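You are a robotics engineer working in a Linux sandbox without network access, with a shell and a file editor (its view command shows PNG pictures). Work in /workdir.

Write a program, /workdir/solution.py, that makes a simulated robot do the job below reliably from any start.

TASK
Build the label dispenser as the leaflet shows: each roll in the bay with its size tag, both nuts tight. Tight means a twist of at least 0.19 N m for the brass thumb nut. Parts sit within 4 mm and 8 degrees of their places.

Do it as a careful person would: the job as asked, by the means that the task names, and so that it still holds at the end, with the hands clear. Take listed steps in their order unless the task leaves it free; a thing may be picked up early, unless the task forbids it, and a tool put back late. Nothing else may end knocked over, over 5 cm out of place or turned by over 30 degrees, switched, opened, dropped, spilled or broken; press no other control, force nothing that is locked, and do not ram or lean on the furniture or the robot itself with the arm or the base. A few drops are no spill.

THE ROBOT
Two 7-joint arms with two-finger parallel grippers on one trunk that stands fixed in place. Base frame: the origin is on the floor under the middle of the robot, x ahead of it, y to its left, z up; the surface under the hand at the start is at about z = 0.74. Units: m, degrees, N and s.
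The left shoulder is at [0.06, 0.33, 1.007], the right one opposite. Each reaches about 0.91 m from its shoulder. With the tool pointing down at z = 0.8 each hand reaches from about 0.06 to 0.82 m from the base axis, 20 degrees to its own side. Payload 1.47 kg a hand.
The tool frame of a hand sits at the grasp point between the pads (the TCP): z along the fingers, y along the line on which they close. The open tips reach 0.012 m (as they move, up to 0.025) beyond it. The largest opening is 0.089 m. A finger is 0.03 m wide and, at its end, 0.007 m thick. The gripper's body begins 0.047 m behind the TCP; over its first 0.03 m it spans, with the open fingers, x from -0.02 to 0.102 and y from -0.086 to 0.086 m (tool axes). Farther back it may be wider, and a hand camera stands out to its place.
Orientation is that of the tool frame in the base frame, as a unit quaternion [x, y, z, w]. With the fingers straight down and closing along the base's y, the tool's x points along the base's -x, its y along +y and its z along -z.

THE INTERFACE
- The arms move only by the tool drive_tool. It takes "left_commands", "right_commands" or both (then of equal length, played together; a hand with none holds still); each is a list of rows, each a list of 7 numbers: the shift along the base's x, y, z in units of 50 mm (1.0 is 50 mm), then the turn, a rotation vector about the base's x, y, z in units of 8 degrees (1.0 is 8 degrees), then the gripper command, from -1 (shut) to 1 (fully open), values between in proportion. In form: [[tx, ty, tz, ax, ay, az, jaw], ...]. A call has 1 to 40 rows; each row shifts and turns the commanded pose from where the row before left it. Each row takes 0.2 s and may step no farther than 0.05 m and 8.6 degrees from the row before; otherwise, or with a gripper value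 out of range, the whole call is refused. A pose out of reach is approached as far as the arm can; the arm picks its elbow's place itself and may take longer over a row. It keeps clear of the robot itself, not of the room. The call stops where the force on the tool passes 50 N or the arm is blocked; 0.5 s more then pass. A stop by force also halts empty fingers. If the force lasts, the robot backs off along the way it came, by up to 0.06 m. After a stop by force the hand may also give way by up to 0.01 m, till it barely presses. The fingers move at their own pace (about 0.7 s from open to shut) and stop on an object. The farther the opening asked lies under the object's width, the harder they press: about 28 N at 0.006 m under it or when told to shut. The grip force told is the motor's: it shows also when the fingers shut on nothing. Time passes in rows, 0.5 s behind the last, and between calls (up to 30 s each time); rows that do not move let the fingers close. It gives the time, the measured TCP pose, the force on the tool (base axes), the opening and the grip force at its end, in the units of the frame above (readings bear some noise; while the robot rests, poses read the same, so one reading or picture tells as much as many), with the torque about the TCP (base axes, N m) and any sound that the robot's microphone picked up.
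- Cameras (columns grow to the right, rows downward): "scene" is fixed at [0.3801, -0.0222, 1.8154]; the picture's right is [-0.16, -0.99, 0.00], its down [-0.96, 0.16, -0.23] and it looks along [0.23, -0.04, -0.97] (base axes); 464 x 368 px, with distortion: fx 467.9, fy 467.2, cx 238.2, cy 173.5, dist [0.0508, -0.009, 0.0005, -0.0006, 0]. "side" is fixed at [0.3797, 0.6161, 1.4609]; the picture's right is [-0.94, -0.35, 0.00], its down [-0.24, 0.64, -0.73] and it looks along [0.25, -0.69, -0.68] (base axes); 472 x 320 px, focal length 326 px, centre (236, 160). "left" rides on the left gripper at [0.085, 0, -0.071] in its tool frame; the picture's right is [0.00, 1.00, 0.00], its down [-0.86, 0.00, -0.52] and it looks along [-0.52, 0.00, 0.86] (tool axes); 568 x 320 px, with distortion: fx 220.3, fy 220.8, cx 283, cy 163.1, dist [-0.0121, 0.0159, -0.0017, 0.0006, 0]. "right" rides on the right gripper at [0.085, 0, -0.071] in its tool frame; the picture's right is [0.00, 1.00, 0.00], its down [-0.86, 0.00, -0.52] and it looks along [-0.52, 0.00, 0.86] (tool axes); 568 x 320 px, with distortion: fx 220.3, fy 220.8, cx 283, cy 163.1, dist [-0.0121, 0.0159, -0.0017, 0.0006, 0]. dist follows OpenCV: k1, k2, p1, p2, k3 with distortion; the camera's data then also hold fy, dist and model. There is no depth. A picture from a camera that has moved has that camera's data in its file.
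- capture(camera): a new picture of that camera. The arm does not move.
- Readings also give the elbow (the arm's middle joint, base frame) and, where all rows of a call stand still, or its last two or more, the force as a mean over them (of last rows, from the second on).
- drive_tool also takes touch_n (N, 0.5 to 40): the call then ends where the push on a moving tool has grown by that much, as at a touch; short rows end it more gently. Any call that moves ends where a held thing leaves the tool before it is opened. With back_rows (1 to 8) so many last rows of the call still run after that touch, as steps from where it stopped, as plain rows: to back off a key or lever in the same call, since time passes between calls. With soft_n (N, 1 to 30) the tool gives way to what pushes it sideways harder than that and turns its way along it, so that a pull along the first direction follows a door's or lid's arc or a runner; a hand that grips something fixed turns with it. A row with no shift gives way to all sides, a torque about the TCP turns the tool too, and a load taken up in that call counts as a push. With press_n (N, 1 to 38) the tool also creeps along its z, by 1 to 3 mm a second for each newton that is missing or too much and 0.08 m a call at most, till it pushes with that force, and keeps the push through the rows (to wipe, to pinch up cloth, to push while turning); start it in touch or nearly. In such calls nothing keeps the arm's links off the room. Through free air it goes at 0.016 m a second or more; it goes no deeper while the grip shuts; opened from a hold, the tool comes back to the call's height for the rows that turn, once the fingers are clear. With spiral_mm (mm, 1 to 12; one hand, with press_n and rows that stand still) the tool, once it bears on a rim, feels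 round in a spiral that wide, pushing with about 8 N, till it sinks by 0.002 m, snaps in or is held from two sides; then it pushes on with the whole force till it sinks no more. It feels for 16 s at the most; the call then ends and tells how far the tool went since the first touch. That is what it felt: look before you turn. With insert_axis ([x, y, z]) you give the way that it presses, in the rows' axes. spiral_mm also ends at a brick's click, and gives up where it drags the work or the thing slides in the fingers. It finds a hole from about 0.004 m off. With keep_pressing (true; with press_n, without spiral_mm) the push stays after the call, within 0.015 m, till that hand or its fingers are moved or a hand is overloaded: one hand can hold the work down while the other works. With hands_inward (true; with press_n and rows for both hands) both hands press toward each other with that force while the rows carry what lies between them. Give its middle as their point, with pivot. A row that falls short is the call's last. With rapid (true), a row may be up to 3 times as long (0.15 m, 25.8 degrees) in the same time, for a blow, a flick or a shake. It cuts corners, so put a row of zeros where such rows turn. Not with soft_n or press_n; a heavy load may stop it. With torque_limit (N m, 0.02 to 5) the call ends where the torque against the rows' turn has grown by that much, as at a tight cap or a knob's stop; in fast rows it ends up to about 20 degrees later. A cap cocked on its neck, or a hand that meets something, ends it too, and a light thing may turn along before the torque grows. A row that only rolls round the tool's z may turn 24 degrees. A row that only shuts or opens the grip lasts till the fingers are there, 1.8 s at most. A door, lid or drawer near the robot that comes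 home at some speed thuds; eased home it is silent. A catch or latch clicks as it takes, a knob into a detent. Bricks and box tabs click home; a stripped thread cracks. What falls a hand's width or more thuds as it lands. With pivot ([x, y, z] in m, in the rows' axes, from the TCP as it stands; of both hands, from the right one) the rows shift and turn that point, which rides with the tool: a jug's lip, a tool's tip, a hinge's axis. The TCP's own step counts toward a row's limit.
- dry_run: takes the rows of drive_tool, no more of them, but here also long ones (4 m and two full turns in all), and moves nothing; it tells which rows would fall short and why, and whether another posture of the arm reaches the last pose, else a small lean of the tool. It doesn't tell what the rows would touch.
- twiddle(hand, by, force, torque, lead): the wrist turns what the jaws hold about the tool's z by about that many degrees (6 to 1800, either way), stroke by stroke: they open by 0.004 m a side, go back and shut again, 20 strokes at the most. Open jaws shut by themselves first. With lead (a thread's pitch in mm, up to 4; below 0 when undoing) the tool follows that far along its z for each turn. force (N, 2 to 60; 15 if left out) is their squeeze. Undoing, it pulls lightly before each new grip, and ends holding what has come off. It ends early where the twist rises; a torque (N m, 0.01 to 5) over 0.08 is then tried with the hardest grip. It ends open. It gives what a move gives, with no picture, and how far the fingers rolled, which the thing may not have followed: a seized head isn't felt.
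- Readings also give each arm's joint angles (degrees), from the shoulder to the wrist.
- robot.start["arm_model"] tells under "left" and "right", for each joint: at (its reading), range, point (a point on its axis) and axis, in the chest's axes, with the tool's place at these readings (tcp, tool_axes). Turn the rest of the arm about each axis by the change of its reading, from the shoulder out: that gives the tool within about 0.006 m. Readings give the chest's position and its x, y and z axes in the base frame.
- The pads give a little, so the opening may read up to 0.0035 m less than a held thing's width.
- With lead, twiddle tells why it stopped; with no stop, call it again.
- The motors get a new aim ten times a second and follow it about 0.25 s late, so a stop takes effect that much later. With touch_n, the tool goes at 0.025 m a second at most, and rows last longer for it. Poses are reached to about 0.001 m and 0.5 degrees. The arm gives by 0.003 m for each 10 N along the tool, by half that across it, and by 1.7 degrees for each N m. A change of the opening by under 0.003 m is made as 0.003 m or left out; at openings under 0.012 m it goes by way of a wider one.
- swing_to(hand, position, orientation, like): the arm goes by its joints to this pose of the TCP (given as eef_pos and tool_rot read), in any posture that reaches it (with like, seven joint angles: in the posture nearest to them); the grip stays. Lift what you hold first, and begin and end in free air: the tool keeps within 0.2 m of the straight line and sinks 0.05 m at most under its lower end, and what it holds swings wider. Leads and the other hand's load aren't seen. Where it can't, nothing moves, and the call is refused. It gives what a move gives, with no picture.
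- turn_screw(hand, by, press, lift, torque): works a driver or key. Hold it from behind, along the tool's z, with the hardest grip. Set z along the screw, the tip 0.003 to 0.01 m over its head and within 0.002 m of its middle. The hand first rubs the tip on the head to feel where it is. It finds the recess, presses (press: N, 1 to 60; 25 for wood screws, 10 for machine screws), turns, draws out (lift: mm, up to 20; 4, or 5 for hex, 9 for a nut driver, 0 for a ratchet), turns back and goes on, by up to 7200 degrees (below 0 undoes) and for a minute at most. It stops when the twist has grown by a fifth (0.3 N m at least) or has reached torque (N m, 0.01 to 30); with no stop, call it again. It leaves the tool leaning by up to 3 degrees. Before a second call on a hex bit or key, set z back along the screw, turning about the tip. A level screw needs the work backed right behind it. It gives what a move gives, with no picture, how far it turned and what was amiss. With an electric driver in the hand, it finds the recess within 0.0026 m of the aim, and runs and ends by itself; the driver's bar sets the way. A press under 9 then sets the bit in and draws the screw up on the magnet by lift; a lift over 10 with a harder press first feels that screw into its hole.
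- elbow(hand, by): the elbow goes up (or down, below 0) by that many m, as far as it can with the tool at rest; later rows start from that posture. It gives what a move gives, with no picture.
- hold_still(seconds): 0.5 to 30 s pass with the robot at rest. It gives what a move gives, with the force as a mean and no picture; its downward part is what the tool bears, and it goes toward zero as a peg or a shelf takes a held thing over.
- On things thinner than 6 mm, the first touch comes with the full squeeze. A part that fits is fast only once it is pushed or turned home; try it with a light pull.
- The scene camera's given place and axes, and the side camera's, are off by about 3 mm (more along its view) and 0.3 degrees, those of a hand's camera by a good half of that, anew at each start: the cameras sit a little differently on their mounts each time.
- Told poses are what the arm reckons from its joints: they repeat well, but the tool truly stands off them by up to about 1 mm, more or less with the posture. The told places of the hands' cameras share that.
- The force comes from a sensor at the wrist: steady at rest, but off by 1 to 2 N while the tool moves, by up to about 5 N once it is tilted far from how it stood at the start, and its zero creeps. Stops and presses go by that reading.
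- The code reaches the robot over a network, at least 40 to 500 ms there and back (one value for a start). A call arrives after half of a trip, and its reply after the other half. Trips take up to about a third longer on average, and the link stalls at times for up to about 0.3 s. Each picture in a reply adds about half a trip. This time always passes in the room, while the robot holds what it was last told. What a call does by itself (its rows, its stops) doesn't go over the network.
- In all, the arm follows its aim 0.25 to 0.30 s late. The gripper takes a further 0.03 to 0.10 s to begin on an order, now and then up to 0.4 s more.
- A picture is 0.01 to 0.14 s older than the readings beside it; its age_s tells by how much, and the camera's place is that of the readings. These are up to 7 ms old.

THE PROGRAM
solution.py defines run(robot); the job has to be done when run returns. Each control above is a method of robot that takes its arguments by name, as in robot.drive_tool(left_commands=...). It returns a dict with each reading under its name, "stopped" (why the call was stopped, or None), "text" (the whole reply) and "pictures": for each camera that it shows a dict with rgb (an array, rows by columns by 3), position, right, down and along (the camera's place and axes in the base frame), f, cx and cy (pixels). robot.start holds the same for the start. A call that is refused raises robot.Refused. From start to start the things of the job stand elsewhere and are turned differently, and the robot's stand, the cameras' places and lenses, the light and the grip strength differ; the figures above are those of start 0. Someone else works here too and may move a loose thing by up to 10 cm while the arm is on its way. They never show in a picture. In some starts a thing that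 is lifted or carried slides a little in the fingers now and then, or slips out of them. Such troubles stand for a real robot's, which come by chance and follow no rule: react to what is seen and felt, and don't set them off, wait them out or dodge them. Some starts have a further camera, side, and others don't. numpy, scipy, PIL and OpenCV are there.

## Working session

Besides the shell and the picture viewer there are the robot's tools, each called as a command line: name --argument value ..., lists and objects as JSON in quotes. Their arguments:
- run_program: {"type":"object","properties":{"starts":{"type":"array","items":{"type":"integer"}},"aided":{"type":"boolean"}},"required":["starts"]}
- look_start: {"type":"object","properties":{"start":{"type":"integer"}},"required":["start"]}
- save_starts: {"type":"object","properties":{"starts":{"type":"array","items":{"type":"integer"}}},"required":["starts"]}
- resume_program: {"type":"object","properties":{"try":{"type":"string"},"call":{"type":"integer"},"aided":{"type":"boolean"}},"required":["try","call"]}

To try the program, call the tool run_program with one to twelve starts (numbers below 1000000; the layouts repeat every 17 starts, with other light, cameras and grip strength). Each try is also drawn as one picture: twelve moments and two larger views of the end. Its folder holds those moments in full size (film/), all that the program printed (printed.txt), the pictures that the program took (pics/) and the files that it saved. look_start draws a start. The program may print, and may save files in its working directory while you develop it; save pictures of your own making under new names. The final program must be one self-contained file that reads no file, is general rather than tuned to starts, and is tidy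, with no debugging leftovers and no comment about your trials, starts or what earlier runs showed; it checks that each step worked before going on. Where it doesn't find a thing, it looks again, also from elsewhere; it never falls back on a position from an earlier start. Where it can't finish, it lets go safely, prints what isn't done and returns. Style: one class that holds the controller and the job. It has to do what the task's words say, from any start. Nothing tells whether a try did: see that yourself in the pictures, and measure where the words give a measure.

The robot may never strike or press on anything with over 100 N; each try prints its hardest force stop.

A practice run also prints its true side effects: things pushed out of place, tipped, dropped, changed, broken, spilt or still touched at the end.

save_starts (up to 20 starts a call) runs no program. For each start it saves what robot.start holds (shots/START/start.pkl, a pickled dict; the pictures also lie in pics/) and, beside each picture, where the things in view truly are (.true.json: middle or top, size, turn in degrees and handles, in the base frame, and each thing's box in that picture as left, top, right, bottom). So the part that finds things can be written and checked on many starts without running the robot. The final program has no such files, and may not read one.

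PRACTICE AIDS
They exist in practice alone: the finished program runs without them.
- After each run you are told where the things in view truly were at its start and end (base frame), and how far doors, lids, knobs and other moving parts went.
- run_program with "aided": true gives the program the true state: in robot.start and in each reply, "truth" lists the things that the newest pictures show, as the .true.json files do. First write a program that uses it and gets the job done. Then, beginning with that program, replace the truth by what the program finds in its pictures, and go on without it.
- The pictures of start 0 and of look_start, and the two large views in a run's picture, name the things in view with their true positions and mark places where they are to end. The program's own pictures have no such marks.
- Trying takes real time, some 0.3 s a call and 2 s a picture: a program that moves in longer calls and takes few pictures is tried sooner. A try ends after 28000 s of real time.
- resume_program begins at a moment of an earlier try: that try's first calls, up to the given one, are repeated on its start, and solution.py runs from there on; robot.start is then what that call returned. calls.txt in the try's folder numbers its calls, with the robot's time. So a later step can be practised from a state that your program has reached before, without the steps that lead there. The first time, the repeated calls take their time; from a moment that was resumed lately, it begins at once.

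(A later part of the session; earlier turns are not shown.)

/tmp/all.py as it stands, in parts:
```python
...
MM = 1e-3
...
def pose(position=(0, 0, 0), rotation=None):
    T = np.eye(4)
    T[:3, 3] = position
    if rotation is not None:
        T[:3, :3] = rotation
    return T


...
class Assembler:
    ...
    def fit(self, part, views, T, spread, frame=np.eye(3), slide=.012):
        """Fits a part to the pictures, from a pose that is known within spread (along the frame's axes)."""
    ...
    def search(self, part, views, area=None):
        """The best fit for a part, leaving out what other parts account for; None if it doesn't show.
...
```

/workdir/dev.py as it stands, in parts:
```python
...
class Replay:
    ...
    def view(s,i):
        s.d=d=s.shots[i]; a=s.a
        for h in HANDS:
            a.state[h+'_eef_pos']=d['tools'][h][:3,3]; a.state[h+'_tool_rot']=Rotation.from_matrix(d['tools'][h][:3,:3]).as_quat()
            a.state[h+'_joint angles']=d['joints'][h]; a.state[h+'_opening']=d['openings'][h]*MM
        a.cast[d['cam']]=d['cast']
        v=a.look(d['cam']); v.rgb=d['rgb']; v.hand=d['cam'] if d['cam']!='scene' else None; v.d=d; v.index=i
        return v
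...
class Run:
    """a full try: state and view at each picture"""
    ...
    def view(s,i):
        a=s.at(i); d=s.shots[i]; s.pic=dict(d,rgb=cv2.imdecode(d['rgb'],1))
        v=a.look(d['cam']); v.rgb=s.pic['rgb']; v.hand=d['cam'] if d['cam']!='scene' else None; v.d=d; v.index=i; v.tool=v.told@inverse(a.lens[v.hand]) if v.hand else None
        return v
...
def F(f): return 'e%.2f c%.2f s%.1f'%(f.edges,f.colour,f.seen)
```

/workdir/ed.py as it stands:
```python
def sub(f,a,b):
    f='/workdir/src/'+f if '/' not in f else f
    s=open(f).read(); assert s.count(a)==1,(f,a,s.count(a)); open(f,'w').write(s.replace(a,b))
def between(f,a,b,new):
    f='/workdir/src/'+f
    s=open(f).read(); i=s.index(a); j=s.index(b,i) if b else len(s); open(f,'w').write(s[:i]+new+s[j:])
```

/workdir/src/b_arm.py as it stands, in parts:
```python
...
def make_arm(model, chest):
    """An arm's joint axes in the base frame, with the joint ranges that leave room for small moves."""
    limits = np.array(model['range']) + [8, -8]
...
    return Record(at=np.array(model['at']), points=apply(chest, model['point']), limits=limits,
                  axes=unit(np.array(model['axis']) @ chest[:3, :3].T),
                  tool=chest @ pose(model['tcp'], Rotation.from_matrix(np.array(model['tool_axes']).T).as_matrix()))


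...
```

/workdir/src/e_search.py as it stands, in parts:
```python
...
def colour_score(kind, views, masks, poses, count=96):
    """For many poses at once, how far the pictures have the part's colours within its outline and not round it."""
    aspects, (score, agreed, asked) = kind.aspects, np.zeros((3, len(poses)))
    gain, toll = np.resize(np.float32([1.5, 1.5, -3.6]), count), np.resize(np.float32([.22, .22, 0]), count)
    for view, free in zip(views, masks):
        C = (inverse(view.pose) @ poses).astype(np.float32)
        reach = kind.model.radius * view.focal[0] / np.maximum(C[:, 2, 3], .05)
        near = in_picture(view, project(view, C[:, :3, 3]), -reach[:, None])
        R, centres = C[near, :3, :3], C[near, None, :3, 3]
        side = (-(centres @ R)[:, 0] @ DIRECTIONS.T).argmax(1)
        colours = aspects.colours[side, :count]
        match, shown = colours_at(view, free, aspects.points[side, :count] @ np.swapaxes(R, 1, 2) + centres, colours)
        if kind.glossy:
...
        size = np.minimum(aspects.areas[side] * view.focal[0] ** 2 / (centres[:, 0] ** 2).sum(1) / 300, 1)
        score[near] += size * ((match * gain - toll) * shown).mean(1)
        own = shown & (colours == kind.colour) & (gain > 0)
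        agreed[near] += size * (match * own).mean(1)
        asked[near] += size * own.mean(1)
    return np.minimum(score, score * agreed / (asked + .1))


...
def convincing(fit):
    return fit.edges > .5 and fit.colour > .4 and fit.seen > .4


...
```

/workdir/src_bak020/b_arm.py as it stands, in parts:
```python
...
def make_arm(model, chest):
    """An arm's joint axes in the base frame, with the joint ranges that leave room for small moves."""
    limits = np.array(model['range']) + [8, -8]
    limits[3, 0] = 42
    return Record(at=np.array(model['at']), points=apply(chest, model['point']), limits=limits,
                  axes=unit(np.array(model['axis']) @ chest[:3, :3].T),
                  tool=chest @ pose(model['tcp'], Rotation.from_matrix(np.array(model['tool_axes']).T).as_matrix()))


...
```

```bash
cd /workdir && export OMP_NUM_THREADS=1 OPENBLAS_NUM_THREADS=1 && cat > e1.py <<'E'
from ed import *
sub('e_search.py','''        size = np.minimum(aspects.areas''','''        if kind.glossy:
            shown &= (gain < 0) | ((aspects.points[side, :count] * poses[near, None, 2, :3]).sum(2) > 3 * MM)
        size = np.minimum(aspects.areas''')
sub('b_arm.py','''    limits[3, 0] = 42''','''    limits[0], limits[3, 0] = (-100, 100), 42''')
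E
python e1.py; cat > t56.py <<'E'
from dev import *
import re,os
for run in [r for r in sorted(glob.glob('runs/02[24]*')+glob.glob('runs/019*')) if os.path.exists(r+'/shots.pkl')][int(sys.argv[1])::2]:
    if len(sys.argv)>2 and run[-3:] not in sys.argv[2:]: continue
    R=Run(run)
    V=[R.view(i) for i in range(1,17)]; a=R.a
    a.base.pose=R.shots[20]['snap']['base']
    for p,x in zip(a.parts,R.snaps[0]['parts']): p.pose=x[0]
    out=[]
    for k in (2,3): a.parts[k].pose=None
    for k in (2,3):
        f=a.search(a.parts[k],V); out.append(F(f)+str((f.pose[:3,3]*1000).round()) if f else 'NONE')
        if f: a.parts[k].pose=f.pose
    print(run[-12:],out,flush=True)
    del R,V
E
python t56.py 0 > o1 & python t56.py 1 > o2; wait; cat o1 o2
```

```text
019_start103 ['e0.69 c0.56 s14.5[ 560. -496.  764.]', 'e0.70 c0.51 s14.8[ 560. -546.  764.]']
019_start106 ['e0.70 c0.69 s18.5[ 538. -347.  764.]', 'e0.66 c0.65 s17.3[ 539. -397.  764.]']
019_start109 ['e0.64 c0.67 s17.9[ 561. -345.  764.]', 'e0.63 c0.69 s16.6[ 561. -395.  764.]']
019_start111 ['e0.65 c0.59 s14.9[ 611. -445.  762.]', 'e0.62 c0.54 s13.0[ 601. -496.  761.]']
019_start114 ['e0.61 c0.82 s15.3[ 611. -344.  763.]', 'e0.62 c0.81 s15.4[ 610. -394.  764.]']
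019_start117 ['e0.72 c0.61 s14.3[ 460. -445.  764.]', 'e0.76 c0.56 s13.7[ 460. -495.  764.]']
022_start109 ['e0.63 c0.69 s16.4[ 561. -395.  764.]', 'e0.63 c0.69 s17.2[ 561. -346.  764.]']
022_start113 ['e0.69 c0.70 s18.2[ 560. -345.  764.]', 'e0.66 c0.70 s16.6[ 560. -395.  764.]']
022_start138 ['e0.65 c0.75 s15.4[ 612. -395.  763.]', 'e0.69 c0.67 s15.6[ 612. -445.  763.]']
024_start141 ['e0.65 c0.60 s16.1[ 460. -395.  763.]', 'e0.65 c0.64 s16.5[ 460. -345.  764.]']
024_start144 ['e0.66 c0.45 s14.0[ 511. -495.  764.]', 'e0.70 c0.45 s14.6[ 511. -445.  764.]']
024_start148 ['e0.68 c0.70 s16.3[ 609. -395.  764.]', 'e0.60 c0.79 s15.3[ 609. -345.  764.]']
019_start105 ['e0.66 c0.73 s17.1[ 460. -395.  764.]', 'e0.71 c0.66 s15.7[ 460. -444.  764.]']
019_start108 ['e0.66 c0.79 s16.4[ 510. -395.  764.]', 'e0.61 c0.84 s17.3[ 511. -345.  764.]']
019_start110 ['e0.53 c0.53 s16.6[ 501. -445.  761.]', 'e0.50 c0.51 s14.0[ 504. -499.  752.]']
019_start113 ['e0.62 c0.70 s18.1[ 560. -345.  764.]', 'e0.65 c0.70 s16.5[ 560. -395.  764.]']
019_start116 ['e0.65 c0.81 s16.5[ 511. -395.  764.]', 'e0.62 c0.80 s17.5[ 511. -345.  764.]']
022_start106 ['e0.70 c0.66 s18.5[ 538. -348.  764.]', 'e0.67 c0.66 s17.2[ 538. -397.  764.]']
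022_start111 ['e0.69 c0.59 s14.3[ 610. -445.  763.]', 'e0.67 c0.55 s13.6[ 610. -495.  763.]']
022_start137 ['e0.67 c0.62 s14.5[ 559. -495.  763.]', 'e0.65 c0.55 s14.0[ 561. -547.  761.]']
024_start139 ['e0.67 c0.63 s17.3[ 460. -394.  763.]', 'e0.70 c0.51 s15.8[ 460. -444.  763.]']
024_start142 ['e0.61 c0.63 s17.7[ 511. -394.  764.]', 'e0.58 c0.64 s17.8[ 511. -344.  764.]']
024_start146 ['e0.69 c0.56 s16.4[ 460. -396.  764.]', 'e0.59 c0.54 s17.4[ 460. -346.  762.]']
```

```bash
cd /workdir && python - <<'E'
from ed import *
sub('e_search.py','return fit.edges > .5 and fit.colour > .4 and fit.seen > .4','return fit.edges > .5 and fit.colour > (.3 if fit.edges > .62 else .4) and fit.seen > .4')
E
seg(){ awk "/===== $2 /{f=1} f{print} /RESULT.* $2 /{if(f)exit}" runs/$1/log.txt | cut -c1-175; }; seg 024_start139 9 | head -42; echo; seg 024_start141 10 | head -34; echo; seg 024_start142 10 | head -50
```

```text
c1319 p421 t2208 cpu 488 ===== 9 nut
c1325 p423 t2216 cpu 490   locate nut e0.81 c0.84 s1.1 [332.2 230.9 755.1] axis [-0.7 -0.1 10. ] moved 2.8
c1325 p423 t2216 cpu 493   plan nut left 0.1 w26 o38 back0 tilt 0/0 at [ 0.  0. -2.]
c1328 p424 t2225 cpu 493   sight e0.85 c0.97 s0.5 [-0.2  1.5  0.9] mm [0. 0. 0.] deg
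c1332 p424 t2237 cpu 493   clasped w25.6 off 0.4
c1340 p424 t2248 cpu 493   INJECTED DROP nut f0.28 [395.4 163.8 841.5]
c1340 p424 t2248 cpu 493   SETBACK <run_path>.Setback: injected drop | e0.85 c0.97 s0.5
c1341 p424 t2249 cpu 493 ===== 9 nut
c1348 p426 t2259 cpu 496   locate nut e0.35 c0.18 s0.9 [393.5 157.2 761.7] axis [ 0.7  0.8 10. ] moved 8.8
c1348 p426 t2259 cpu 499   search nut 2 e0.62 c0.96 s1.2 [338.4 166.1 751. ] [-3.1  0.4 -9.5]
c1353 p428 t2270 cpu 502   locate nut e0.79 c0.89 s1.5 [341.1 167.9 757. ] axis [  0.1  -0.2 -10. ] moved 11.6
c1353 p428 t2270 cpu 504   search nut 2 e0.80 c0.90 s1.5 [341.  167.8 757. ] [ -0.    0.3 -10. ]
c1353 p428 t2270 cpu 640   plan NONE
c1353 p428 t2270 cpu 640   drag left [332.8 164.5 784.6] [ -7.4 -13.    0. ] [-0. -0.  0.]
c1357 p428 t2311 cpu 640    short 10.1 F [0.4 1.7 1.4]
c1365 p430 t2326 cpu 643   locate nut e0.82 c0.92 s1.5 [335.3 156.6 756.9] axis [  0.1  -0.1 -10. ] moved 2.7
c1365 p430 t2326 cpu 645   search nut 2 e0.82 c0.93 s1.5 [335.3 156.6 756.9] [ -0.1  -0.1 -10. ]
c1371 p432 t2338 cpu 648   locate nut e0.80 c0.92 s1.5 [335.2 156.5 757.2] axis [  0.1  -0.2 -10. ] moved 0.4
c1371 p432 t2338 cpu 781   plan NONE
c1371 p432 t2338 cpu 781   drag left [344.1 155.5 784.7] [13.  -7.4 -0. ] [ 0. -0. -0.]
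c1376 p432 t2378 cpu 781    short 10.0 F [ 1.2  1.2 -0.6]
c1387 p434 t2395 cpu 784   locate nut e0.77 c0.91 s1.5 [345.3 150.  756.9] axis [ -0.1   0.1 -10. ] moved 3.5
c1387 p434 t2395 cpu 787   search nut 2 e0.78 c0.92 s1.5 [345.3 150.  756.9] [ -0.1  -0.1 -10. ]
c1392 p436 t2406 cpu 790   locate nut e0.79 c0.92 s1.5 [345.3 149.8 757.3] axis [ -0.1   0.1 -10. ] moved 0.5
c1392 p436 t2406 cpu 931   plan NONE
c1392 p436 t2406 cpu 931   drag left [336.4 149.2 784.9] [ 7.4 13.  -0. ] [ 0.  0. -0.]
c1396 p436 t2448 cpu 931    short 9.6 F [0.  1.9 2.9]
c1406 p438 t2466 cpu 934   locate nut e0.81 c0.90 s1.5 [354.4 160.3 756.9] axis [  0.1  -0.1 -10. ] moved 3.5
c1406 p438 t2466 cpu 936   search nut 2 e0.80 c0.92 s1.5 [354.4 160.3 756.9] [ -0.1  -0.1 -10. ]
c1412 p440 t2478 cpu 939   locate nut e0.80 c0.91 s1.5 [354.1 160.4 757.1] axis [  0.1   0.  -10. ] moved 0.6
c1412 p440 t2478 cpu1069   plan NONE
c1412 p440 t2478 cpu1070   drag left [353.4 169.4 784.6] [-13.   -7.6   0. ] [-0. -0.  0.]
c1418 p440 t2522 cpu1070    short 10.4 F [ 1.1  1.  -0.7]
c1428 p442 t2538 cpu1073   locate nut e0.78 c0.94 s1.5 [343.9 152.7 757.1] axis [ -0.    0.1 -10. ] moved 3.0
c1428 p442 t2538 cpu1075   search nut 2 e0.78 c0.94 s1.5 [343.9 152.6 757.1] [  0.   -0.1 -10. ]
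c1434 p444 t2550 cpu1078   locate nut e0.78 c0.92 s1.5 [344.2 152.6 756.9] axis [  0.   0. -10.] moved 0.6
c1434 p444 t2550 cpu1216   plan NONE
c1434 p444 t2550 cpu1216   drag left [353.1 153.4 784.4] [  0.1 -15.    0. ] [ 0. -0.  0.]
c1438 p444 t2591 cpu1216    short 10.3 F [ 0.7  1.3 -0.5]
c1449 p446 t2608 cpu1219   locate nut e0.79 c0.93 s1.5 [345.3 139.2 757. ] axis [  0.   -0.3 -10. ] moved 2.3
c1449 p446 t2608 cpu1221   search nut 2 e0.79 c0.92 s1.5 [345.3 139.4 756.8] [  0.   -0.1 -10. ]
c1455 p448 t2619 cpu1224   locate nut e0.82 c0.92 s1.5 [345.4 139.4 757.1] axis [ -0.1   0.  -10. ] moved 0.8

c1388 p335 t2461 cpu 389 ===== 10 nut
c1394 p337 t2469 cpu 392   locate nut e0.76 c0.98 s1.0 [329.7 374.5 757. ] axis [-0.6  0.3 10. ] moved 1.3
c1394 p337 t2469 cpu 394   plan nut left 0.4 w26 o38 back0 tilt 0/0 at [ 0.  0. -2.]
c1397 p338 t2478 cpu 394   sight e0.85 c0.98 s0.5 [ 0.   0.1 -0.2] mm [ 0.  0. -0.] deg
c1401 p338 t2487 cpu 394   clasped w25.6 off 0.5
c1407 p338 t2498 cpu 394   INJECTED DROP nut f0.12 [454.5 240.2 873.5]
c1407 p338 t2498 cpu 394   SETBACK <run_path>.Setback: injected drop | e0.85 c0.98 s0.5
c1408 p338 t2499 cpu 394 ===== 10 nut
c1414 p340 t2504 cpu 395   locate nut e0.00 c0.50 s0.0 [454.5 240.2 765.1] axis [-0.  -0.1 10. ] moved 0.0
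c1414 p340 t2504 cpu 396   search nut 2 None None None
c1423 p343 t2517 cpu 401   search nut 5 e0.76 c0.86 s1.7 [362.2 358.3 757. ] [ -0.   -0.2 -10. ]
c1428 p345 t2529 cpu 404   locate nut e0.72 c0.96 s1.6 [362.9 358.6 757.6] axis [ -0.   -0.1 -10. ] moved 1.5
c1428 p345 t2529 cpu 406   search nut 2 e0.72 c0.96 s1.6 [362.9 358.6 757.6] [  0.1  -0.1 -10. ]
c1428 p345 t2529 cpu 554   plan S roll left 0.4 w64 o76 back0 tilt 0/0 at [9. 0. 0.] ASIDE [586. 476. 772.]
c1432 p347 t2566 cpu 554   locate S roll e0.78 c0.94 s1.5 [469.9 350.  780.4] axis [ -0. -10.  -0.] moved 1.1
c1435 p348 t2570 cpu 555   sight e0.80 c0.93 s0.8 [-0.4 -0.8  0.7] mm [ 0.  -0.   0.3] deg
c1441 p348 t2581 cpu 555   clasped w63.6 off -0.1
c1445 p348 t2595 cpu 555    short 13.0 F [-0.7 -0.3 -0.9]
c1456 p350 t2611 cpu 558   locate nut e0.71 c0.89 s1.5 [362.9 358.8 757.7] axis [  0.2  -0.  -10. ] moved 0.6
c1456 p350 t2611 cpu 694   plan L roll left 0.2 w72 o84 back0 tilt 0/0 at [-9.  0. -0.] ASIDE [310.  52. 784.]
c1462 p352 t2648 cpu 695   locate L roll e0.84 c0.95 s1.2 [469.9 240.1 784.5] axis [ -0.  -10.    0.1] moved 0.6
c1465 p353 t2652 cpu 695   sight e0.73 c0.94 s0.8 [ 0.6 -0.2  0.4] mm [-0.   0.   0.1] deg
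c1471 p353 t2664 cpu 695   clasped w71.6 off -0.3
c1475 p353 t2674 cpu 695    short 12.3 F [-1.3  0.5 -0.4]
c1483 p355 t2687 cpu 698   locate nut e0.77 c0.90 s1.5 [362.6 358.7 756.9] axis [  0.  -0. -10.] moved 1.1
c1483 p355 t2687 cpu 841   plan NONE
c1483 p355 t2687 cpu 841   drag left [366.6 366.7 784.4] [-13.   -7.5  -0. ] [-0. -0. -0.]
c1487 p355 t2724 cpu 841    short 10.7 F [-1.  -0.4 -0.1]
c1494 p357 t2736 cpu 843   locate nut e0.75 c0.92 s1.5 [353.6 351.7 757.4] axis [ -0.    0.2 -10. ] moved 4.3
c1494 p357 t2736 cpu 846   search nut 2 e0.75 c0.91 s1.5 [353.5 351.5 757.5] [  0.1   0.  -10. ]
c1498 p359 t2744 cpu 848   locate nut e0.76 c0.91 s1.5 [353.4 351.7 757.6] axis [ -0.1   0.  -10. ] moved 0.2
c1498 p359 t2744 cpu 994   plan NONE
c1498 p359 t2744 cpu 994   drag left [361.4 347.6 785. ] [-0. 15.  0.] [-0.  0.  0.]
c1502 p359 t2780 cpu 994    short 10.3 F [-0.9 -0.3 -1. ]

c823  p188 t1408 cpu 256 ===== 10 nut
c829  p190 t1418 cpu 259   locate nut e0.71 c0.89 s1.3 [382.8 434.7 752.2] axis [-0.2 10.   0. ] moved 31.4
c829  p190 t1418 cpu 261   search nut 2 e0.71 c0.88 s1.3 [382.8 434.7 752.2] [-5.3  8.5  0. ]
c829  p190 t1418 cpu 294   plan nut left 0.9 w26 o38 back0 tilt 0/0 at [-2.  0.  2.] ASIDE [378. 132. 760.]
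c832  p191 t1454 cpu 294   sight e0.83 c0.88 s0.6 [-0.1 -0.  -0. ] mm [-0.  -0.  -0.9] deg
c837  p191 t1465 cpu 294   clasped w25.2 off -0.8
c844  p191 t1478 cpu 294   INJECTED DROP nut f0.39 [410.9 244.8 873.5]
c844  p191 t1478 cpu 294   SETBACK <run_path>.Setback: injected drop | e0.83 c0.88 s0.6
c845  p191 t1479 cpu 294 ===== 10 nut
c850  p193 t1484 cpu 297   locate nut e0.62 c0.59 s1.0 [436.1 262.7 767.4] axis [-9.9  0.1  1.3] moved 71.2
c850  p193 t1484 cpu 299   search nut 2 e0.75 c0.93 s1.3 [399.  354.1 760.5] [-1.5 -9.9  0. ]
c856  p195 t1496 cpu 301   locate nut e0.84 c0.84 s1.1 [399.6 354.4 760.3] axis [ 9.4  3.5 -0.7] moved 2.0
c856  p195 t1496 cpu 304   search nut 2 e0.84 c0.85 s1.1 [399.6 354.4 760.3] [ 4.7  8.8 -0.6]
c856  p195 t1496 cpu 320   plan S roll left 0.4 w64 o76 back0 tilt 0/0 at [9. 0. 0.] ASIDE [638. 472. 772.]
c862  p197 t1523 cpu 321   locate S roll e0.78 c0.86 s1.5 [519.9 350.  780.2] axis [  0.2 -10.    0.2] moved 2.4
c865  p198 t1528 cpu 321   sight e0.75 c0.76 s0.8 [-0.2 -0.9  0.4] mm [-0.   0.   1.3] deg
c870  p198 t1542 cpu 321   clasped w63.6 off -0.9
c874  p198 t1556 cpu 321    short 13.3 F [ 0.7  0.3 -0.2]
c886  p200 t1572 cpu 324   locate nut e0.77 c0.96 s1.3 [399.9 354.1 760.3] axis [ 9.3  3.7 -0.1] moved 1.3
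c886  p200 t1572 cpu 369   plan nut left 0.2 w26 o38 back0 tilt 0/0 at [-5.  0.  2.] ASIDE [378. 132. 760.]
c890  p201 t1606 cpu 369   sight e0.80 c0.98 s0.6 [-0.  -0.1  0. ] mm [ 0.  -0.  -0.6] deg
c896  p201 t1619 cpu 369   clasped w26.1 off 0.6
c900  p201 t1633 cpu 369    short 12.7 F [0.6 0.3 0.4]
c911  p203 t1646 cpu 372   locate nut e0.69 c0.76 s1.2 [380.  132.5 760.2] axis [ -0.3 -10.    0.2] moved 2.2
c911  p203 t1646 cpu 374   search nut 2 e0.69 c0.76 s1.2 [380.  132.5 760. ] [-8.2 -5.7  0.1]
c911  p203 t1646 cpu 380   plan nut left 3.3 w26 o38 back0 tilt 29/59 at [-4.  0.  0.]
c914  p204 t1660 cpu 380   sight e0.85 c0.72 s0.6 [-0.3  0.2 -0.3] mm [ 0.  -0.  -0.8] deg
c921  p204 t1672 cpu 380   clasped w26.1 off -1.3
c930  p206 t1688 cpu 381   hold 2.1 e0.80 c0.82 s0.8 [0.2 0.9 0.1] mm [3.1 3.2 0. ] deg
c935  p208 t1692 cpu 381   hold 0.6 e0.77 c0.83 s0.9 [-0.6 -0.  -0.1] mm [ 0. -0.  0.] deg
c943  p208 t1702 cpu 381    short 9.2 F [ 0.7 -0.1 -0.5]
c946  p210 t1703 cpu 382   hold 4.3 e0.87 c0.81 s0.8 [ 0.7 -0.1  2. ] mm [ 5.9  5.8 -0. ] deg
c949  p212 t1705 cpu 382   hold 1.2 e0.79 c0.77 s0.8 [-0.9 -0.1 -0.8] mm [ 0. -0.  0.] deg
c955  p212 t1713 cpu 382    short 7.4 F [ 0.7 -0.7 11.7]
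c958  p214 t1714 cpu 383   hold 6.5 e0.74 c0.89 s0.9 [0.3 0.2 3.6] mm [7.8 7.8 0. ] deg
c962  p214 t1728 cpu 383    short 12.8 F [ 0.7  0.1 -0.4]
c964  p214 t1731 cpu 383   SETBACK <run_path>.Setback: the nut has slid too far in the fingers | e0.74 c0.89 s0.9
c976  p218 t1749 cpu 384   base [0. 0. 0.] mm [0. 0. 0.] deg e0.62 c0.91 s1.2
c976  p218 t1749 cpu 384 ===== 10 nut
c983  p220 t1758 cpu 387   locate nut e0.69 c0.93 s1.1 [380.4 133.6 759.9] axis [-1.1 -9.9 -0.1] moved 2.2
c983  p220 t1758 cpu 393   plan nut left 3.3 w26 o38 back0 tilt 30/59 at [-4.  0.  0.]
c987  p221 t1771 cpu 393   sight e0.84 c0.74 s0.6 [-0.3  0.  -0.2] mm [ 0.  -0.   0.1] deg
c993  p221 t1782 cpu 393   clasped w26.1 off 1.2
c995  p221 t1784 cpu 393      stop drive_tool left stopped in row 4 (left hand): the held thing left the tool; the comman z146.7 F [ 0.6  0.1 -0.2] T [0.0, 0.11, 0.04] w0.0
c995  p221 t1786 cpu 393   SETBACK <run_path>.Setback: stopped in row 4 (left hand): the held thing left the tool; the commanded pose is now the measured one | e0.84 c0.74 s0.
c1011 p225 t1810 cpu 395   base [0. 0. 0.] mm [0. 0. 0.] deg e0.63 c0.91 s1.1
c1011 p225 t1810 cpu 395 ===== 10 nut
c1017 p227 t1817 cpu 398   locate nut e0.45 c0.09 s1.1 [384.3 153.9 771.8] axis [ 0.  -9.8 -2. ] moved 25.2
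c1017 p227 t1817 cpu 400   search nut 2 e0.76 c0.91 s1.5 [386.5  50.3 756.9] [  0.1   0.  -10. ]
c1023 p229 t1829 cpu 404   locate nut e0.78 c0.92 s1.5 [386.9  50.2 756.5] axis [  0.   -0.1 -10. ] moved 0.8
```

```bash
cd /workdir && for f in runs/019*/log.txt runs/02[24]*/log.txt; do awk -v f=${f:5:12} '/plan nut/&&!/ASIDE/{match($0,/tilt [0-9]+\/[0-9]+/); t=substr($0,RSTART,RLENGTH); s=""; on=1} on&&/short/{s=s" "$(NF>0?6:1)$7} on&&/hold/{s=s" h"} on&&/(sits|SETBACK)/{match($0,/(sits [TF]|Setback: .{22})/); if(t!="tilt 0/0"||s~/h.*h.*h/)print f,t,gsub(/ h/,"",s),substr($0,RSTART,RLENGTH); on=0}' $f; done; seg(){ awk "/===== $2 /{f=1} f{print} /RESULT.* $2 /{if(f)exit}" runs/$1/log.txt | cut -c1-175; }; seg 024_start141 4 | grep -v "search\|=====" | head -50
```

```text
019_start108 tilt 45/44 1 sits T
019_start109 tilt 1/14 1 sits T
019_start109 tilt 0/0 6 sits T
019_start110 tilt 45/45 1 sits T
019_start111 tilt 44/45 1 sits T
019_start114 tilt 15/14 1 sits T
019_start117 tilt 29/59 1 sits T
019_start117 tilt 29/59 1 sits T
022_start109 tilt 4/14 2 sits T
022_start111 tilt 44/45 3 sits T
022_start137 tilt 0/0 4 sits T
022_start137 tilt 30/30 1 sits T
022_start138 tilt 14/14 1 sits T
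024_start139 tilt 1/15 4 sits T
024_start142 tilt 29/59 5 Setback: the nut has slid too f
024_start142 tilt 30/59 0 Setback: stopped in row 4 (left
024_start144 tilt 44/45 0 Setback: there is no free way f
024_start146 tilt 30/59 1 sits T
024_start146 tilt 44/45 0 Setback: there is no free way f
024_start146 tilt 29/59 1 sits T
024_start148 tilt 10/0 1 sits T
024_start148 tilt 15/14 1 sits T
c249  p63  t 422 cpu 113   locate divider e0.90 c0.88 s1.2 [ 534.  -200.   775.7] axis [-0. -0. 10.] moved 2.3
c249  p63  t 422 cpu 113   plan divider right 0.4 w4 o16 back0 tilt 0/0 at [0. 0. 7.]
c252  p64  t 426 cpu 114   sight e0.91 c0.64 s0.4 [ 0.1 -0.2 -0. ] mm [ 0.  -0.  -0.1] deg
c256  p64  t 431 cpu 114   clasped w4.0 off -0.4
c261  p64  t 438 cpu 114   INJECTED DROP divider f0.17 [554.3 -92.6 852.3]
c261  p64  t 438 cpu 114   SETBACK <run_path>.Setback: injected drop | e0.91 c0.64 s0.4
c267  p66  t 444 cpu 114   locate divider e0.23 c0.01 s1.0 [554.5 -92.6 765.9] axis [ 0.1 -0.  10. ] moved 2.7
c272  p68  t 455 cpu 116   locate divider e0.76 c0.88 s1.1 [ 549.  -152.9  775.7] axis [-0.   0.2 10. ] moved 20.4
c272  p68  t 455 cpu 118   plan divider right 3.9 w4 o13 back0 tilt 0/0 at [ 0.  0. 11.]
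c275  p69  t 461 cpu 119   sight e0.94 c0.86 s0.3 [ 0.3  1.7 -0.3] mm [0. 0. 0.] deg
c279  p69  t 468 cpu 119    short 7.9 F [ 0.3 -0.9  0.6]
c279  p69  t 468 cpu 119   SETBACK <run_path>.Setback: the fingers touch something on the way to the divider | e0.94 c0.86 s0.3
c290  p73  t 480 cpu 121   base [0. 0. 0.] mm [0. 0. 0.] deg e0.67 c0.92 s1.9
c295  p75  t 485 cpu 121   locate divider e0.91 c0.91 s1.1 [ 549.2 -151.3  775.5] axis [-0.   0.1 10. ] moved 2.5
c295  p75  t 485 cpu 122   plan NONE
c295  p75  t 485 cpu 122   drag right [ 549.1 -151.1  826.8] [-14.9 -26.   -0. ] [-0. -0. -0.]
c299  p75  t 492 cpu 123    short 5.4 F [-0.1 -0.6  0.5]
c307  p77  t 505 cpu 123   locate divider e0.37 c0.29 s1.0 [ 536.6 -171.3  771. ] axis [ 0.3 -0.4 10. ] moved 11.9
c313  p79  t 512 cpu 125   locate divider e0.82 c0.95 s1.4 [ 539.7 -166.4  755.6] axis [ 0.  -9.8  1.9] moved 0.9
c313  p79  t 512 cpu 127   plan NONE
c313  p79  t 512 cpu 128   drag right [ 542.  -175.8  783.8] [ 15.1 -25.9   0. ] [ 0. -0.  0.]
c328  p81  t 541 cpu 128   locate divider e0.44 c0.38 s1.4 [ 545.3 -194.6  754.4] axis [-0.2 -9.8  1.8] moved 11.3
c334  p83  t 553 cpu 130   locate divider e0.93 c0.87 s1.2 [ 538.3 -253.4  774.9] axis [-0.   0.1 10. ] moved 2.0
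c339  p85  t 560 cpu 132   locate divider e0.93 c0.87 s1.2 [ 538.2 -253.6  775.3] axis [-0.  0. 10.] moved 0.6
c343  p87  t 564 cpu 132   locate divider e0.63 c0.84 s1.2 [ 537.7 -296.9  772.8] axis [-0.3  0.2 10. ] moved 12.5
c343  p87  t 564 cpu 134   plan NONE
c343  p87  t 564 cpu 134   drag right [ 538.2 -253.5  826.7] [  0. -15.  -0.] [ 0. -0. -0.]
c349  p87  t 574 cpu 135    short 5.5 F [ 0.5 -0.5  0.1]
c356  p89  t 588 cpu 135   locate divider e0.30 c0.14 s0.8 [ 536.1 -262.4  770.2] axis [ 0.   0.1 10. ] moved 13.1
c360  p91  t 595 cpu 137   locate divider e0.87 c0.96 s1.0 [ 539.8 -255.6  769.6] axis [ 0.2 -0.  10. ] moved 12.6
c360  p91  t 595 cpu 140   plan NONE
c360  p91  t 595 cpu 140   drag right [ 533.1 -255.5  821. ] [  0. -15.  -0.] [  0. -16.  -0.]
c364  p91  t 604 cpu 140    short 11.2 F [ 0.1 -0.4  0.5]
c372  p93  t 620 cpu 140   locate divider e0.23 c0.12 s1.0 [ 530.1 -276.6  771. ] axis [ 0.1 -0.1 10. ] moved 14.6
c376  p95  t 628 cpu 142   locate divider e0.77 c0.95 s0.8 [ 541.4 -248.7  776.8] axis [ 0.1 -0.1 10. ] moved 1.9
c381  p97  t 633 cpu 143   locate divider e0.88 c0.89 s1.1 [ 539.2 -293.4  775.7] axis [ 0.  0. 10.] moved 6.6
c381  p97  t 633 cpu 144   plan NONE
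c381  p97  t 633 cpu 144   drag right [ 541.8 -249.1  828.2] [-25.9 -15.1  -0. ] [-0. -0. -0.]
c387  p97  t 644 cpu 144    short 4.2 F [-0.2 -0.4  1. ]
c394  p99  t 658 cpu 144   locate divider e0.33 c0.08 s1.1 [ 515.1 -258.1  773.8] axis [ 0.2 -0.4 10. ] moved 8.4
c398  p101 t 666 cpu 146   locate divider e0.82 c0.96 s1.0 [ 538.4 -249.3  776. ] axis [ 0.1 -0.2 10. ] moved 2.1
c398  p101 t 666 cpu 148   plan NONE
c398  p101 t 666 cpu 148   drag right [ 538.7 -249.7  827.4] [-25.9 -15.1  -0. ] [-0. -0. -0.]
c405  p101 t 676 cpu 148    short 5.0 F [ 0.5 -0.5  0.6]
c412  p103 t 690 cpu 148   locate divider e0.33 c0.07 s1.0 [ 513.6 -257.9  771. ] axis [ 0.1 -0.3 10. ] moved 9.4
c416  p105 t 700 cpu 150   locate divider e0.93 c0.98 s0.8 [ 536.9 -248.8  774.1] axis [ 0.1 -0.  10. ] moved 3.7
c416  p105 t 700 cpu 152   plan NONE
c416  p105 t 700 cpu 152   SETBACK <run_path>.Setback: no hand can get at the divider | e0.86 c0.94 s1.1
c425  p109 t 712 cpu 154   base [0. 0. 0.] mm [0. 0. 0.] deg e0.66 c0.92 s1.8
c429  p111 t 718 cpu 154   locate divider e0.92 c0.91 s0.9 [ 536.5 -248.6  775. ] axis [-0. -0. 10.] moved 1.4
```

```bash
cd /workdir && seg(){ awk "/===== $2 /{f=1} f{print} /RESULT.* $2 /{if(f)exit}" runs/$1/log.txt | cut -c1-165; }; seg 024_start141 8 | grep -v "=====" | head -44; echo; seg 024_start142 13 | grep -v "=====\|base" | head -60
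```

```text
c984  p246 t1656 cpu 249   locate red strip e0.82 c0.99 s1.4 [359.2  -0.3 758.8] axis [-0.3 -0.  10. ] moved 2.1
c984  p246 t1656 cpu 250   plan red strip left 0.2 w18 o30 back0 tilt 1/0 at [0. 0. 5.]
c990  p247 t1668 cpu 250   sight e0.95 c0.98 s0.4 [ 0.7 -0.  -0.1] mm [-0.  -0.1 -0. ] deg
c994  p247 t1676 cpu 250   clasped w18.0 off 0.2
c999  p247 t1682 cpu 250   INJECTED DROP red strip f0.11 [388.4  -2.5 841.1]
c999  p247 t1682 cpu 250   SETBACK <run_path>.Setback: injected drop | e0.95 c0.98 s0.4
c1007 p249 t1697 cpu 251   locate red strip e0.53 c0.58 s1.4 [382.4   5.7 762.7] axis [ -0.2   0.  -10. ] moved 17.6
c1007 p249 t1697 cpu 255   search red strip 2 e0.61 c0.68 s1.4 [384.8   2.8 755.2] [0.4 1.4 9.9]
c1014 p252 t1710 cpu 263   search red strip 5 e0.60 c0.70 s2.9 [390.8   3.8 745.8] [-0.   3.5  9.4]
c1020 p254 t1728 cpu 264   locate red strip e0.63 c0.76 s1.3 [390.9   1.9 746.6] axis [3.  0.1 9.6] moved 10.2
c1020 p254 t1728 cpu 268   search red strip 2 e0.63 c0.78 s1.4 [384.6   7.  754.8] [ 0.  -2.9  9.6]
c1020 p254 t1728 cpu 270   plan red strip left 4.1 w18 o22 back25 tilt 16/0 at [ 0.  0. -5.]
c1023 p255 t1740 cpu 271   SETBACK <run_path>.Setback: the red strip has been moved | e0.21 c0.46 s0.5
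c1038 p259 t1762 cpu 273   base [0. 0. 0.] mm [0. 0. 0.] deg e0.67 c0.94 s1.3
c1042 p261 t1769 cpu 273   locate red strip e0.51 c0.65 s1.4 [386.9  10.6 751.4] axis [2.8 0.2 9.6] moved 10.1
c1042 p261 t1769 cpu 276   search red strip 2 e0.76 c0.67 s1.2 [395.4 -10.7 745.8] [-0.3  0.6 10. ]
c1042 p261 t1769 cpu 277   plan NONE
c1042 p261 t1769 cpu 277   drag right [393.2 -13.1 772. ] [-15.  -0.  -0.] [-16.  -0.  -0.]
c1049 p261 t1788 cpu 277    short 16.2 F [ 0.7 -1.4  2.9]
c1056 p263 t1803 cpu 278   locate red strip e0.84 c0.96 s1.4 [390.   -1.9 743.3] axis [ 0.2 -0.  10. ] moved 25.3
c1056 p263 t1803 cpu 281   search red strip 2 e0.85 c0.98 s1.4 [390.   -1.7 743.3] [ 0.   0.6 10. ]
c1060 p265 t1812 cpu 282   locate red strip e0.85 c0.97 s1.4 [390.   -1.6 743.4] axis [ 0.6  0.  10. ] moved 0.6
c1060 p265 t1812 cpu 283   plan NONE
c1060 p265 t1812 cpu 283   drag right [392.4  -3.8 769.6] [-15.  -0.  -0.] [-16.  -0.  -0.]
c1067 p265 t1823 cpu 283    short 5.5 F [ 0.6 -1.3  0.6]
c1074 p267 t1838 cpu 284   locate red strip e0.93 c0.99 s1.4 [376.4  -2.  743.1] axis [ 0.4  0.  10. ] moved 7.2
c1074 p267 t1838 cpu 287   search red strip 2 e0.93 c0.99 s1.4 [376.4  -2.  743.1] [ 0.   0.4 10. ]
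c1078 p269 t1847 cpu 288   locate red strip e0.93 c0.99 s1.4 [376.3  -1.9 743.3] axis [ 0.4  0.  10. ] moved 0.5
c1078 p269 t1847 cpu 289   plan NONE
c1078 p269 t1847 cpu 289   drag left [374.    0.2 769.8] [ -7.5 -13.   -0. ] [ -8.  -13.9  -0. ]
c1088 p269 t1867 cpu 289    short 5.4 F [-0.3 -0.3 -0.8]
c1098 p271 t1889 cpu 290   locate red strip e0.91 c0.99 s1.4 [368.1 -14.5 743.5] axis [ 0.1 -0.  10. ] moved 5.5
c1098 p271 t1889 cpu 292   search red strip 2 e0.91 c0.99 s1.4 [368.2 -14.4 743.4] [-0.   0.1 10. ]
c1102 p273 t1897 cpu 293   locate red strip e0.91 c0.99 s1.4 [367.9 -14.2 743.5] axis [-0.1 -0.  10. ] moved 0.6
c1102 p273 t1897 cpu 294   plan NONE
c1102 p273 t1897 cpu 294   drag right [365.5 -12.1 769.8] [  0. -15.  -0.] [  0. -16.  -0.]
c1107 p273 t1907 cpu 295    short 5.4 F [ 0.  -1.3  1.6]
c1114 p275 t1923 cpu 295   locate red strip e0.93 c0.99 s1.4 [368.4 -28.7 742.7] axis [ 0.1 -0.  10. ] moved 4.8
c1114 p275 t1923 cpu 299   search red strip 2 e0.93 c0.99 s1.4 [368.4 -28.7 742.6] [ 0.   0.3 10. ]
c1118 p277 t1932 cpu 300   locate red strip e0.93 c0.99 s1.4 [368.4 -28.6 743.3] axis [ 0.4 -0.  10. ] moved 4.0
c1118 p277 t1932 cpu 301   plan NONE
c1118 p277 t1932 cpu 301   drag right [370.9 -30.7 769.6] [-0. 15.  0.] [-0.  0.  0.]
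c1123 p277 t1941 cpu 301    short 5.7 F [ 0.4 -1.   0.8]
c1130 p279 t1955 cpu 302   locate red strip e0.93 c0.99 s1.4 [368.8 -14.6 742.9] axis [ 0.4 -0.  10. ] moved 1.3

c1217 p269 t2296 cpu1121   locate M tag e0.77 c0.97 s1.1 [434.4 392.2 763. ] axis [ 0.1  0.1 10. ] moved 1.4
c1217 p269 t2296 cpu1121   plan M tag left 0.4 w3 o15 back0 tilt 0/0 at [0. 0. 0.]
c1220 p270 t2302 cpu1122   sight e0.73 c0.72 s0.6 [ 0.1 -0.8  0. ] mm [-0.   0.  -0.1] deg
c1226 p270 t2312 cpu1122   clasped w2.7 off -0.8
c1231 p270 t2321 cpu1122   INJECTED DROP M tag f0.21 [487.5 240.3 871.8]
c1231 p270 t2321 cpu1122   SETBACK <run_path>.Setback: injected drop | e0.73 c0.72 s0.6
c1239 p272 t2330 cpu1122   locate M tag e0.54 c0.16 s0.1 [489.1 240.9 768.5] axis [-1.  -0.6  9.9] moved 7.5
c1239 p272 t2330 cpu1123   search M tag 2 e0.91 c0.95 s1.2 [476.9 322.2 752.1] [-0.2 -9.8  2.1]
c1244 p274 t2338 cpu1124   locate M tag e0.88 c0.93 s1.5 [476.9 322.6 752.5] axis [9.7 1.5 2. ] moved 0.8
c1244 p274 t2338 cpu1125   search M tag 2 e0.88 c0.96 s1.5 [476.7 322.6 752.5] [-0.2  9.8 -2. ]
c1244 p274 t2338 cpu1131   plan M tag right 5.3 w32 o44 back0 tilt 32/14 at [-17.  -8.   0.] PASS w30 at [ 0. -7. -4.] [420.   0. 890.]
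c1249 p275 t2353 cpu1132   sight e0.94 c0.91 s0.7 [0.3 0.  0.2] mm [-0.2  0.2 -0. ] deg
c1256 p275 t2368 cpu1132   SETBACK <run_path>.Setback: the fingers miss the M tag | e0.94 c0.91 s0.7
c1272 p281 t2389 cpu1134   locate M tag e0.23 c0.32 s1.5 [472.6 325.7 749.4] axis [9.  4.3 0.8] moved 13.0
c1272 p281 t2389 cpu1135   search M tag 2 e0.84 c0.93 s1.5 [465.  350.8 748.9] [  0.1 -10.   -0.1]
c1276 p283 t2395 cpu1135   locate M tag e0.80 c0.93 s1.5 [465.2 350.9 749. ] axis [9.9 1.5 0.1] moved 0.8
c1276 p283 t2395 cpu1136   search M tag 2 e0.80 c0.90 s1.5 [465.1 350.9 749.1] [ 0.1 10.  -0.1]
c1276 p283 t2395 cpu1141   plan M tag left 4.5 w30 o42 back0 tilt 0/0 at [  0.  -2. -19.] PASS w3 at [0. 0. 0.] [420.   0. 890.]
c1279 p284 t2405 cpu1141   sight e0.91 c0.86 s0.6 [-0.  -0.3 -0. ] mm [ 0.   0.  -0.2] deg
c1282 p284 t2413 cpu1141    short 8.0 F [0.2 0.8 1.5]
c1282 p284 t2413 cpu1141   SETBACK <run_path>.Setback: the fingers touch something on the way to the M tag | e0.91 c0.86 s0.6
c1300 p290 t2436 cpu1143   locate M tag e0.84 c0.90 s1.4 [465.2 350.8 749.3] axis [ 9.9  1.6 -0. ] moved 1.0
c1300 p290 t2436 cpu1148   plan M tag left 4.7 w32 o44 back0 tilt 0/0 at [0. 2. 0.] PASS w30 at [ 0.  8. -2.] [420.   0. 890.]
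c1303 p291 t2445 cpu1148   sight e0.89 c0.87 s0.6 [ 0.  -0.  -0.1] mm [-0. -0.  0.] deg
c1307 p291 t2454 cpu1148    short 7.6 F [0.5 0.2 0.7]
c1307 p291 t2454 cpu1148   SETBACK <run_path>.Setback: the fingers touch something on the way to the M tag | e0.89 c0.87 s0.6
c1326 p297 t2480 cpu1150   locate M tag e0.84 c0.94 s1.5 [465.  350.8 748.8] axis [9.9 1.5 0.1] moved 0.9
c1326 p297 t2480 cpu1161   plan M tag left 2.6 w30 o42 back0 tilt 15/14 at [ 0. -3. 19.] ASIDE [386. 208. 749.]
c1329 p298 t2494 cpu1161   sight e0.93 c0.88 s0.7 [-0.   0.1  0. ] mm [-0.  0.  0.] deg
c1337 p298 t2509 cpu1161   SETBACK <run_path>.Setback: the fingers miss the M tag | e0.93 c0.88 s0.7
c1356 p304 t2537 cpu1164   locate M tag e0.85 c0.94 s1.4 [465.2 350.5 748.9] axis [ 9.9  1.6 -0. ] moved 0.7
c1356 p304 t2537 cpu1173   plan M tag left 2.6 w32 o44 back0 tilt 15/14 at [19. -3.  0.] ASIDE [386. 208. 749.]
c1359 p305 t2551 cpu1174   sight e0.82 c0.93 s0.6 [-0.1 -0.   0. ] mm [-0. -0. -0.] deg
c1362 p305 t2558 cpu1174    short 6.8 F [-0.3  0.4  1.9]
c1362 p305 t2558 cpu1174   SETBACK <run_path>.Setback: the fingers touch something on the way to the M tag | e0.82 c0.93 s0.6
c1382 p311 t2588 cpu1176   locate M tag e0.90 c0.97 s1.4 [465.3 350.7 749.5] axis [9.9 1.6 0.1] moved 1.1
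c1382 p311 t2588 cpu1186   plan M tag left 2.7 w32 o44 back0 tilt 14/14 at [19.  3.  0.] ASIDE [386. 208. 749.]
c1385 p312 t2604 cpu1186   sight e0.94 c0.84 s0.6 [-0.2 -0.  -0. ] mm [-0. -0.  0.] deg
c1390 p312 t2617 cpu1186    short 3.3 F [0.3 0.5 1.9]
c1390 p312 t2617 cpu1186   SETBACK <run_path>.Setback: the fingers touch something on the way to the M tag | e0.94 c0.84 s0.6
c1408 p318 t2643 cpu1189   locate M tag e0.80 c0.94 s1.5 [465.  350.8 748.7] axis [ 9.9  1.6 -0. ] moved 1.4
c1408 p318 t2643 cpu1193   plan M tag left 6.5 w30 o42 back0 tilt 0/0 at [  0.   2. -19.] PASS w3 at [0. 0. 0.] [340.   0. 890.]
c1411 p319 t2650 cpu1193   sight e0.89 c0.95 s0.6 [-0.1 -0.2  0.1] mm [ 0.  -0.  -0.2] deg
c1413 p319 t2656 cpu1193    short 8.2 F [0.7 0.8 1.1]
c1413 p319 t2656 cpu1193   SETBACK <run_path>.Setback: the fingers touch something on the way to the M tag | e0.89 c0.95 s0.6
c1414 p319 t2658 cpu1193 RESULT FAIL 13 M tag Setback('the fingers touch something on the way to the M tag') True
```

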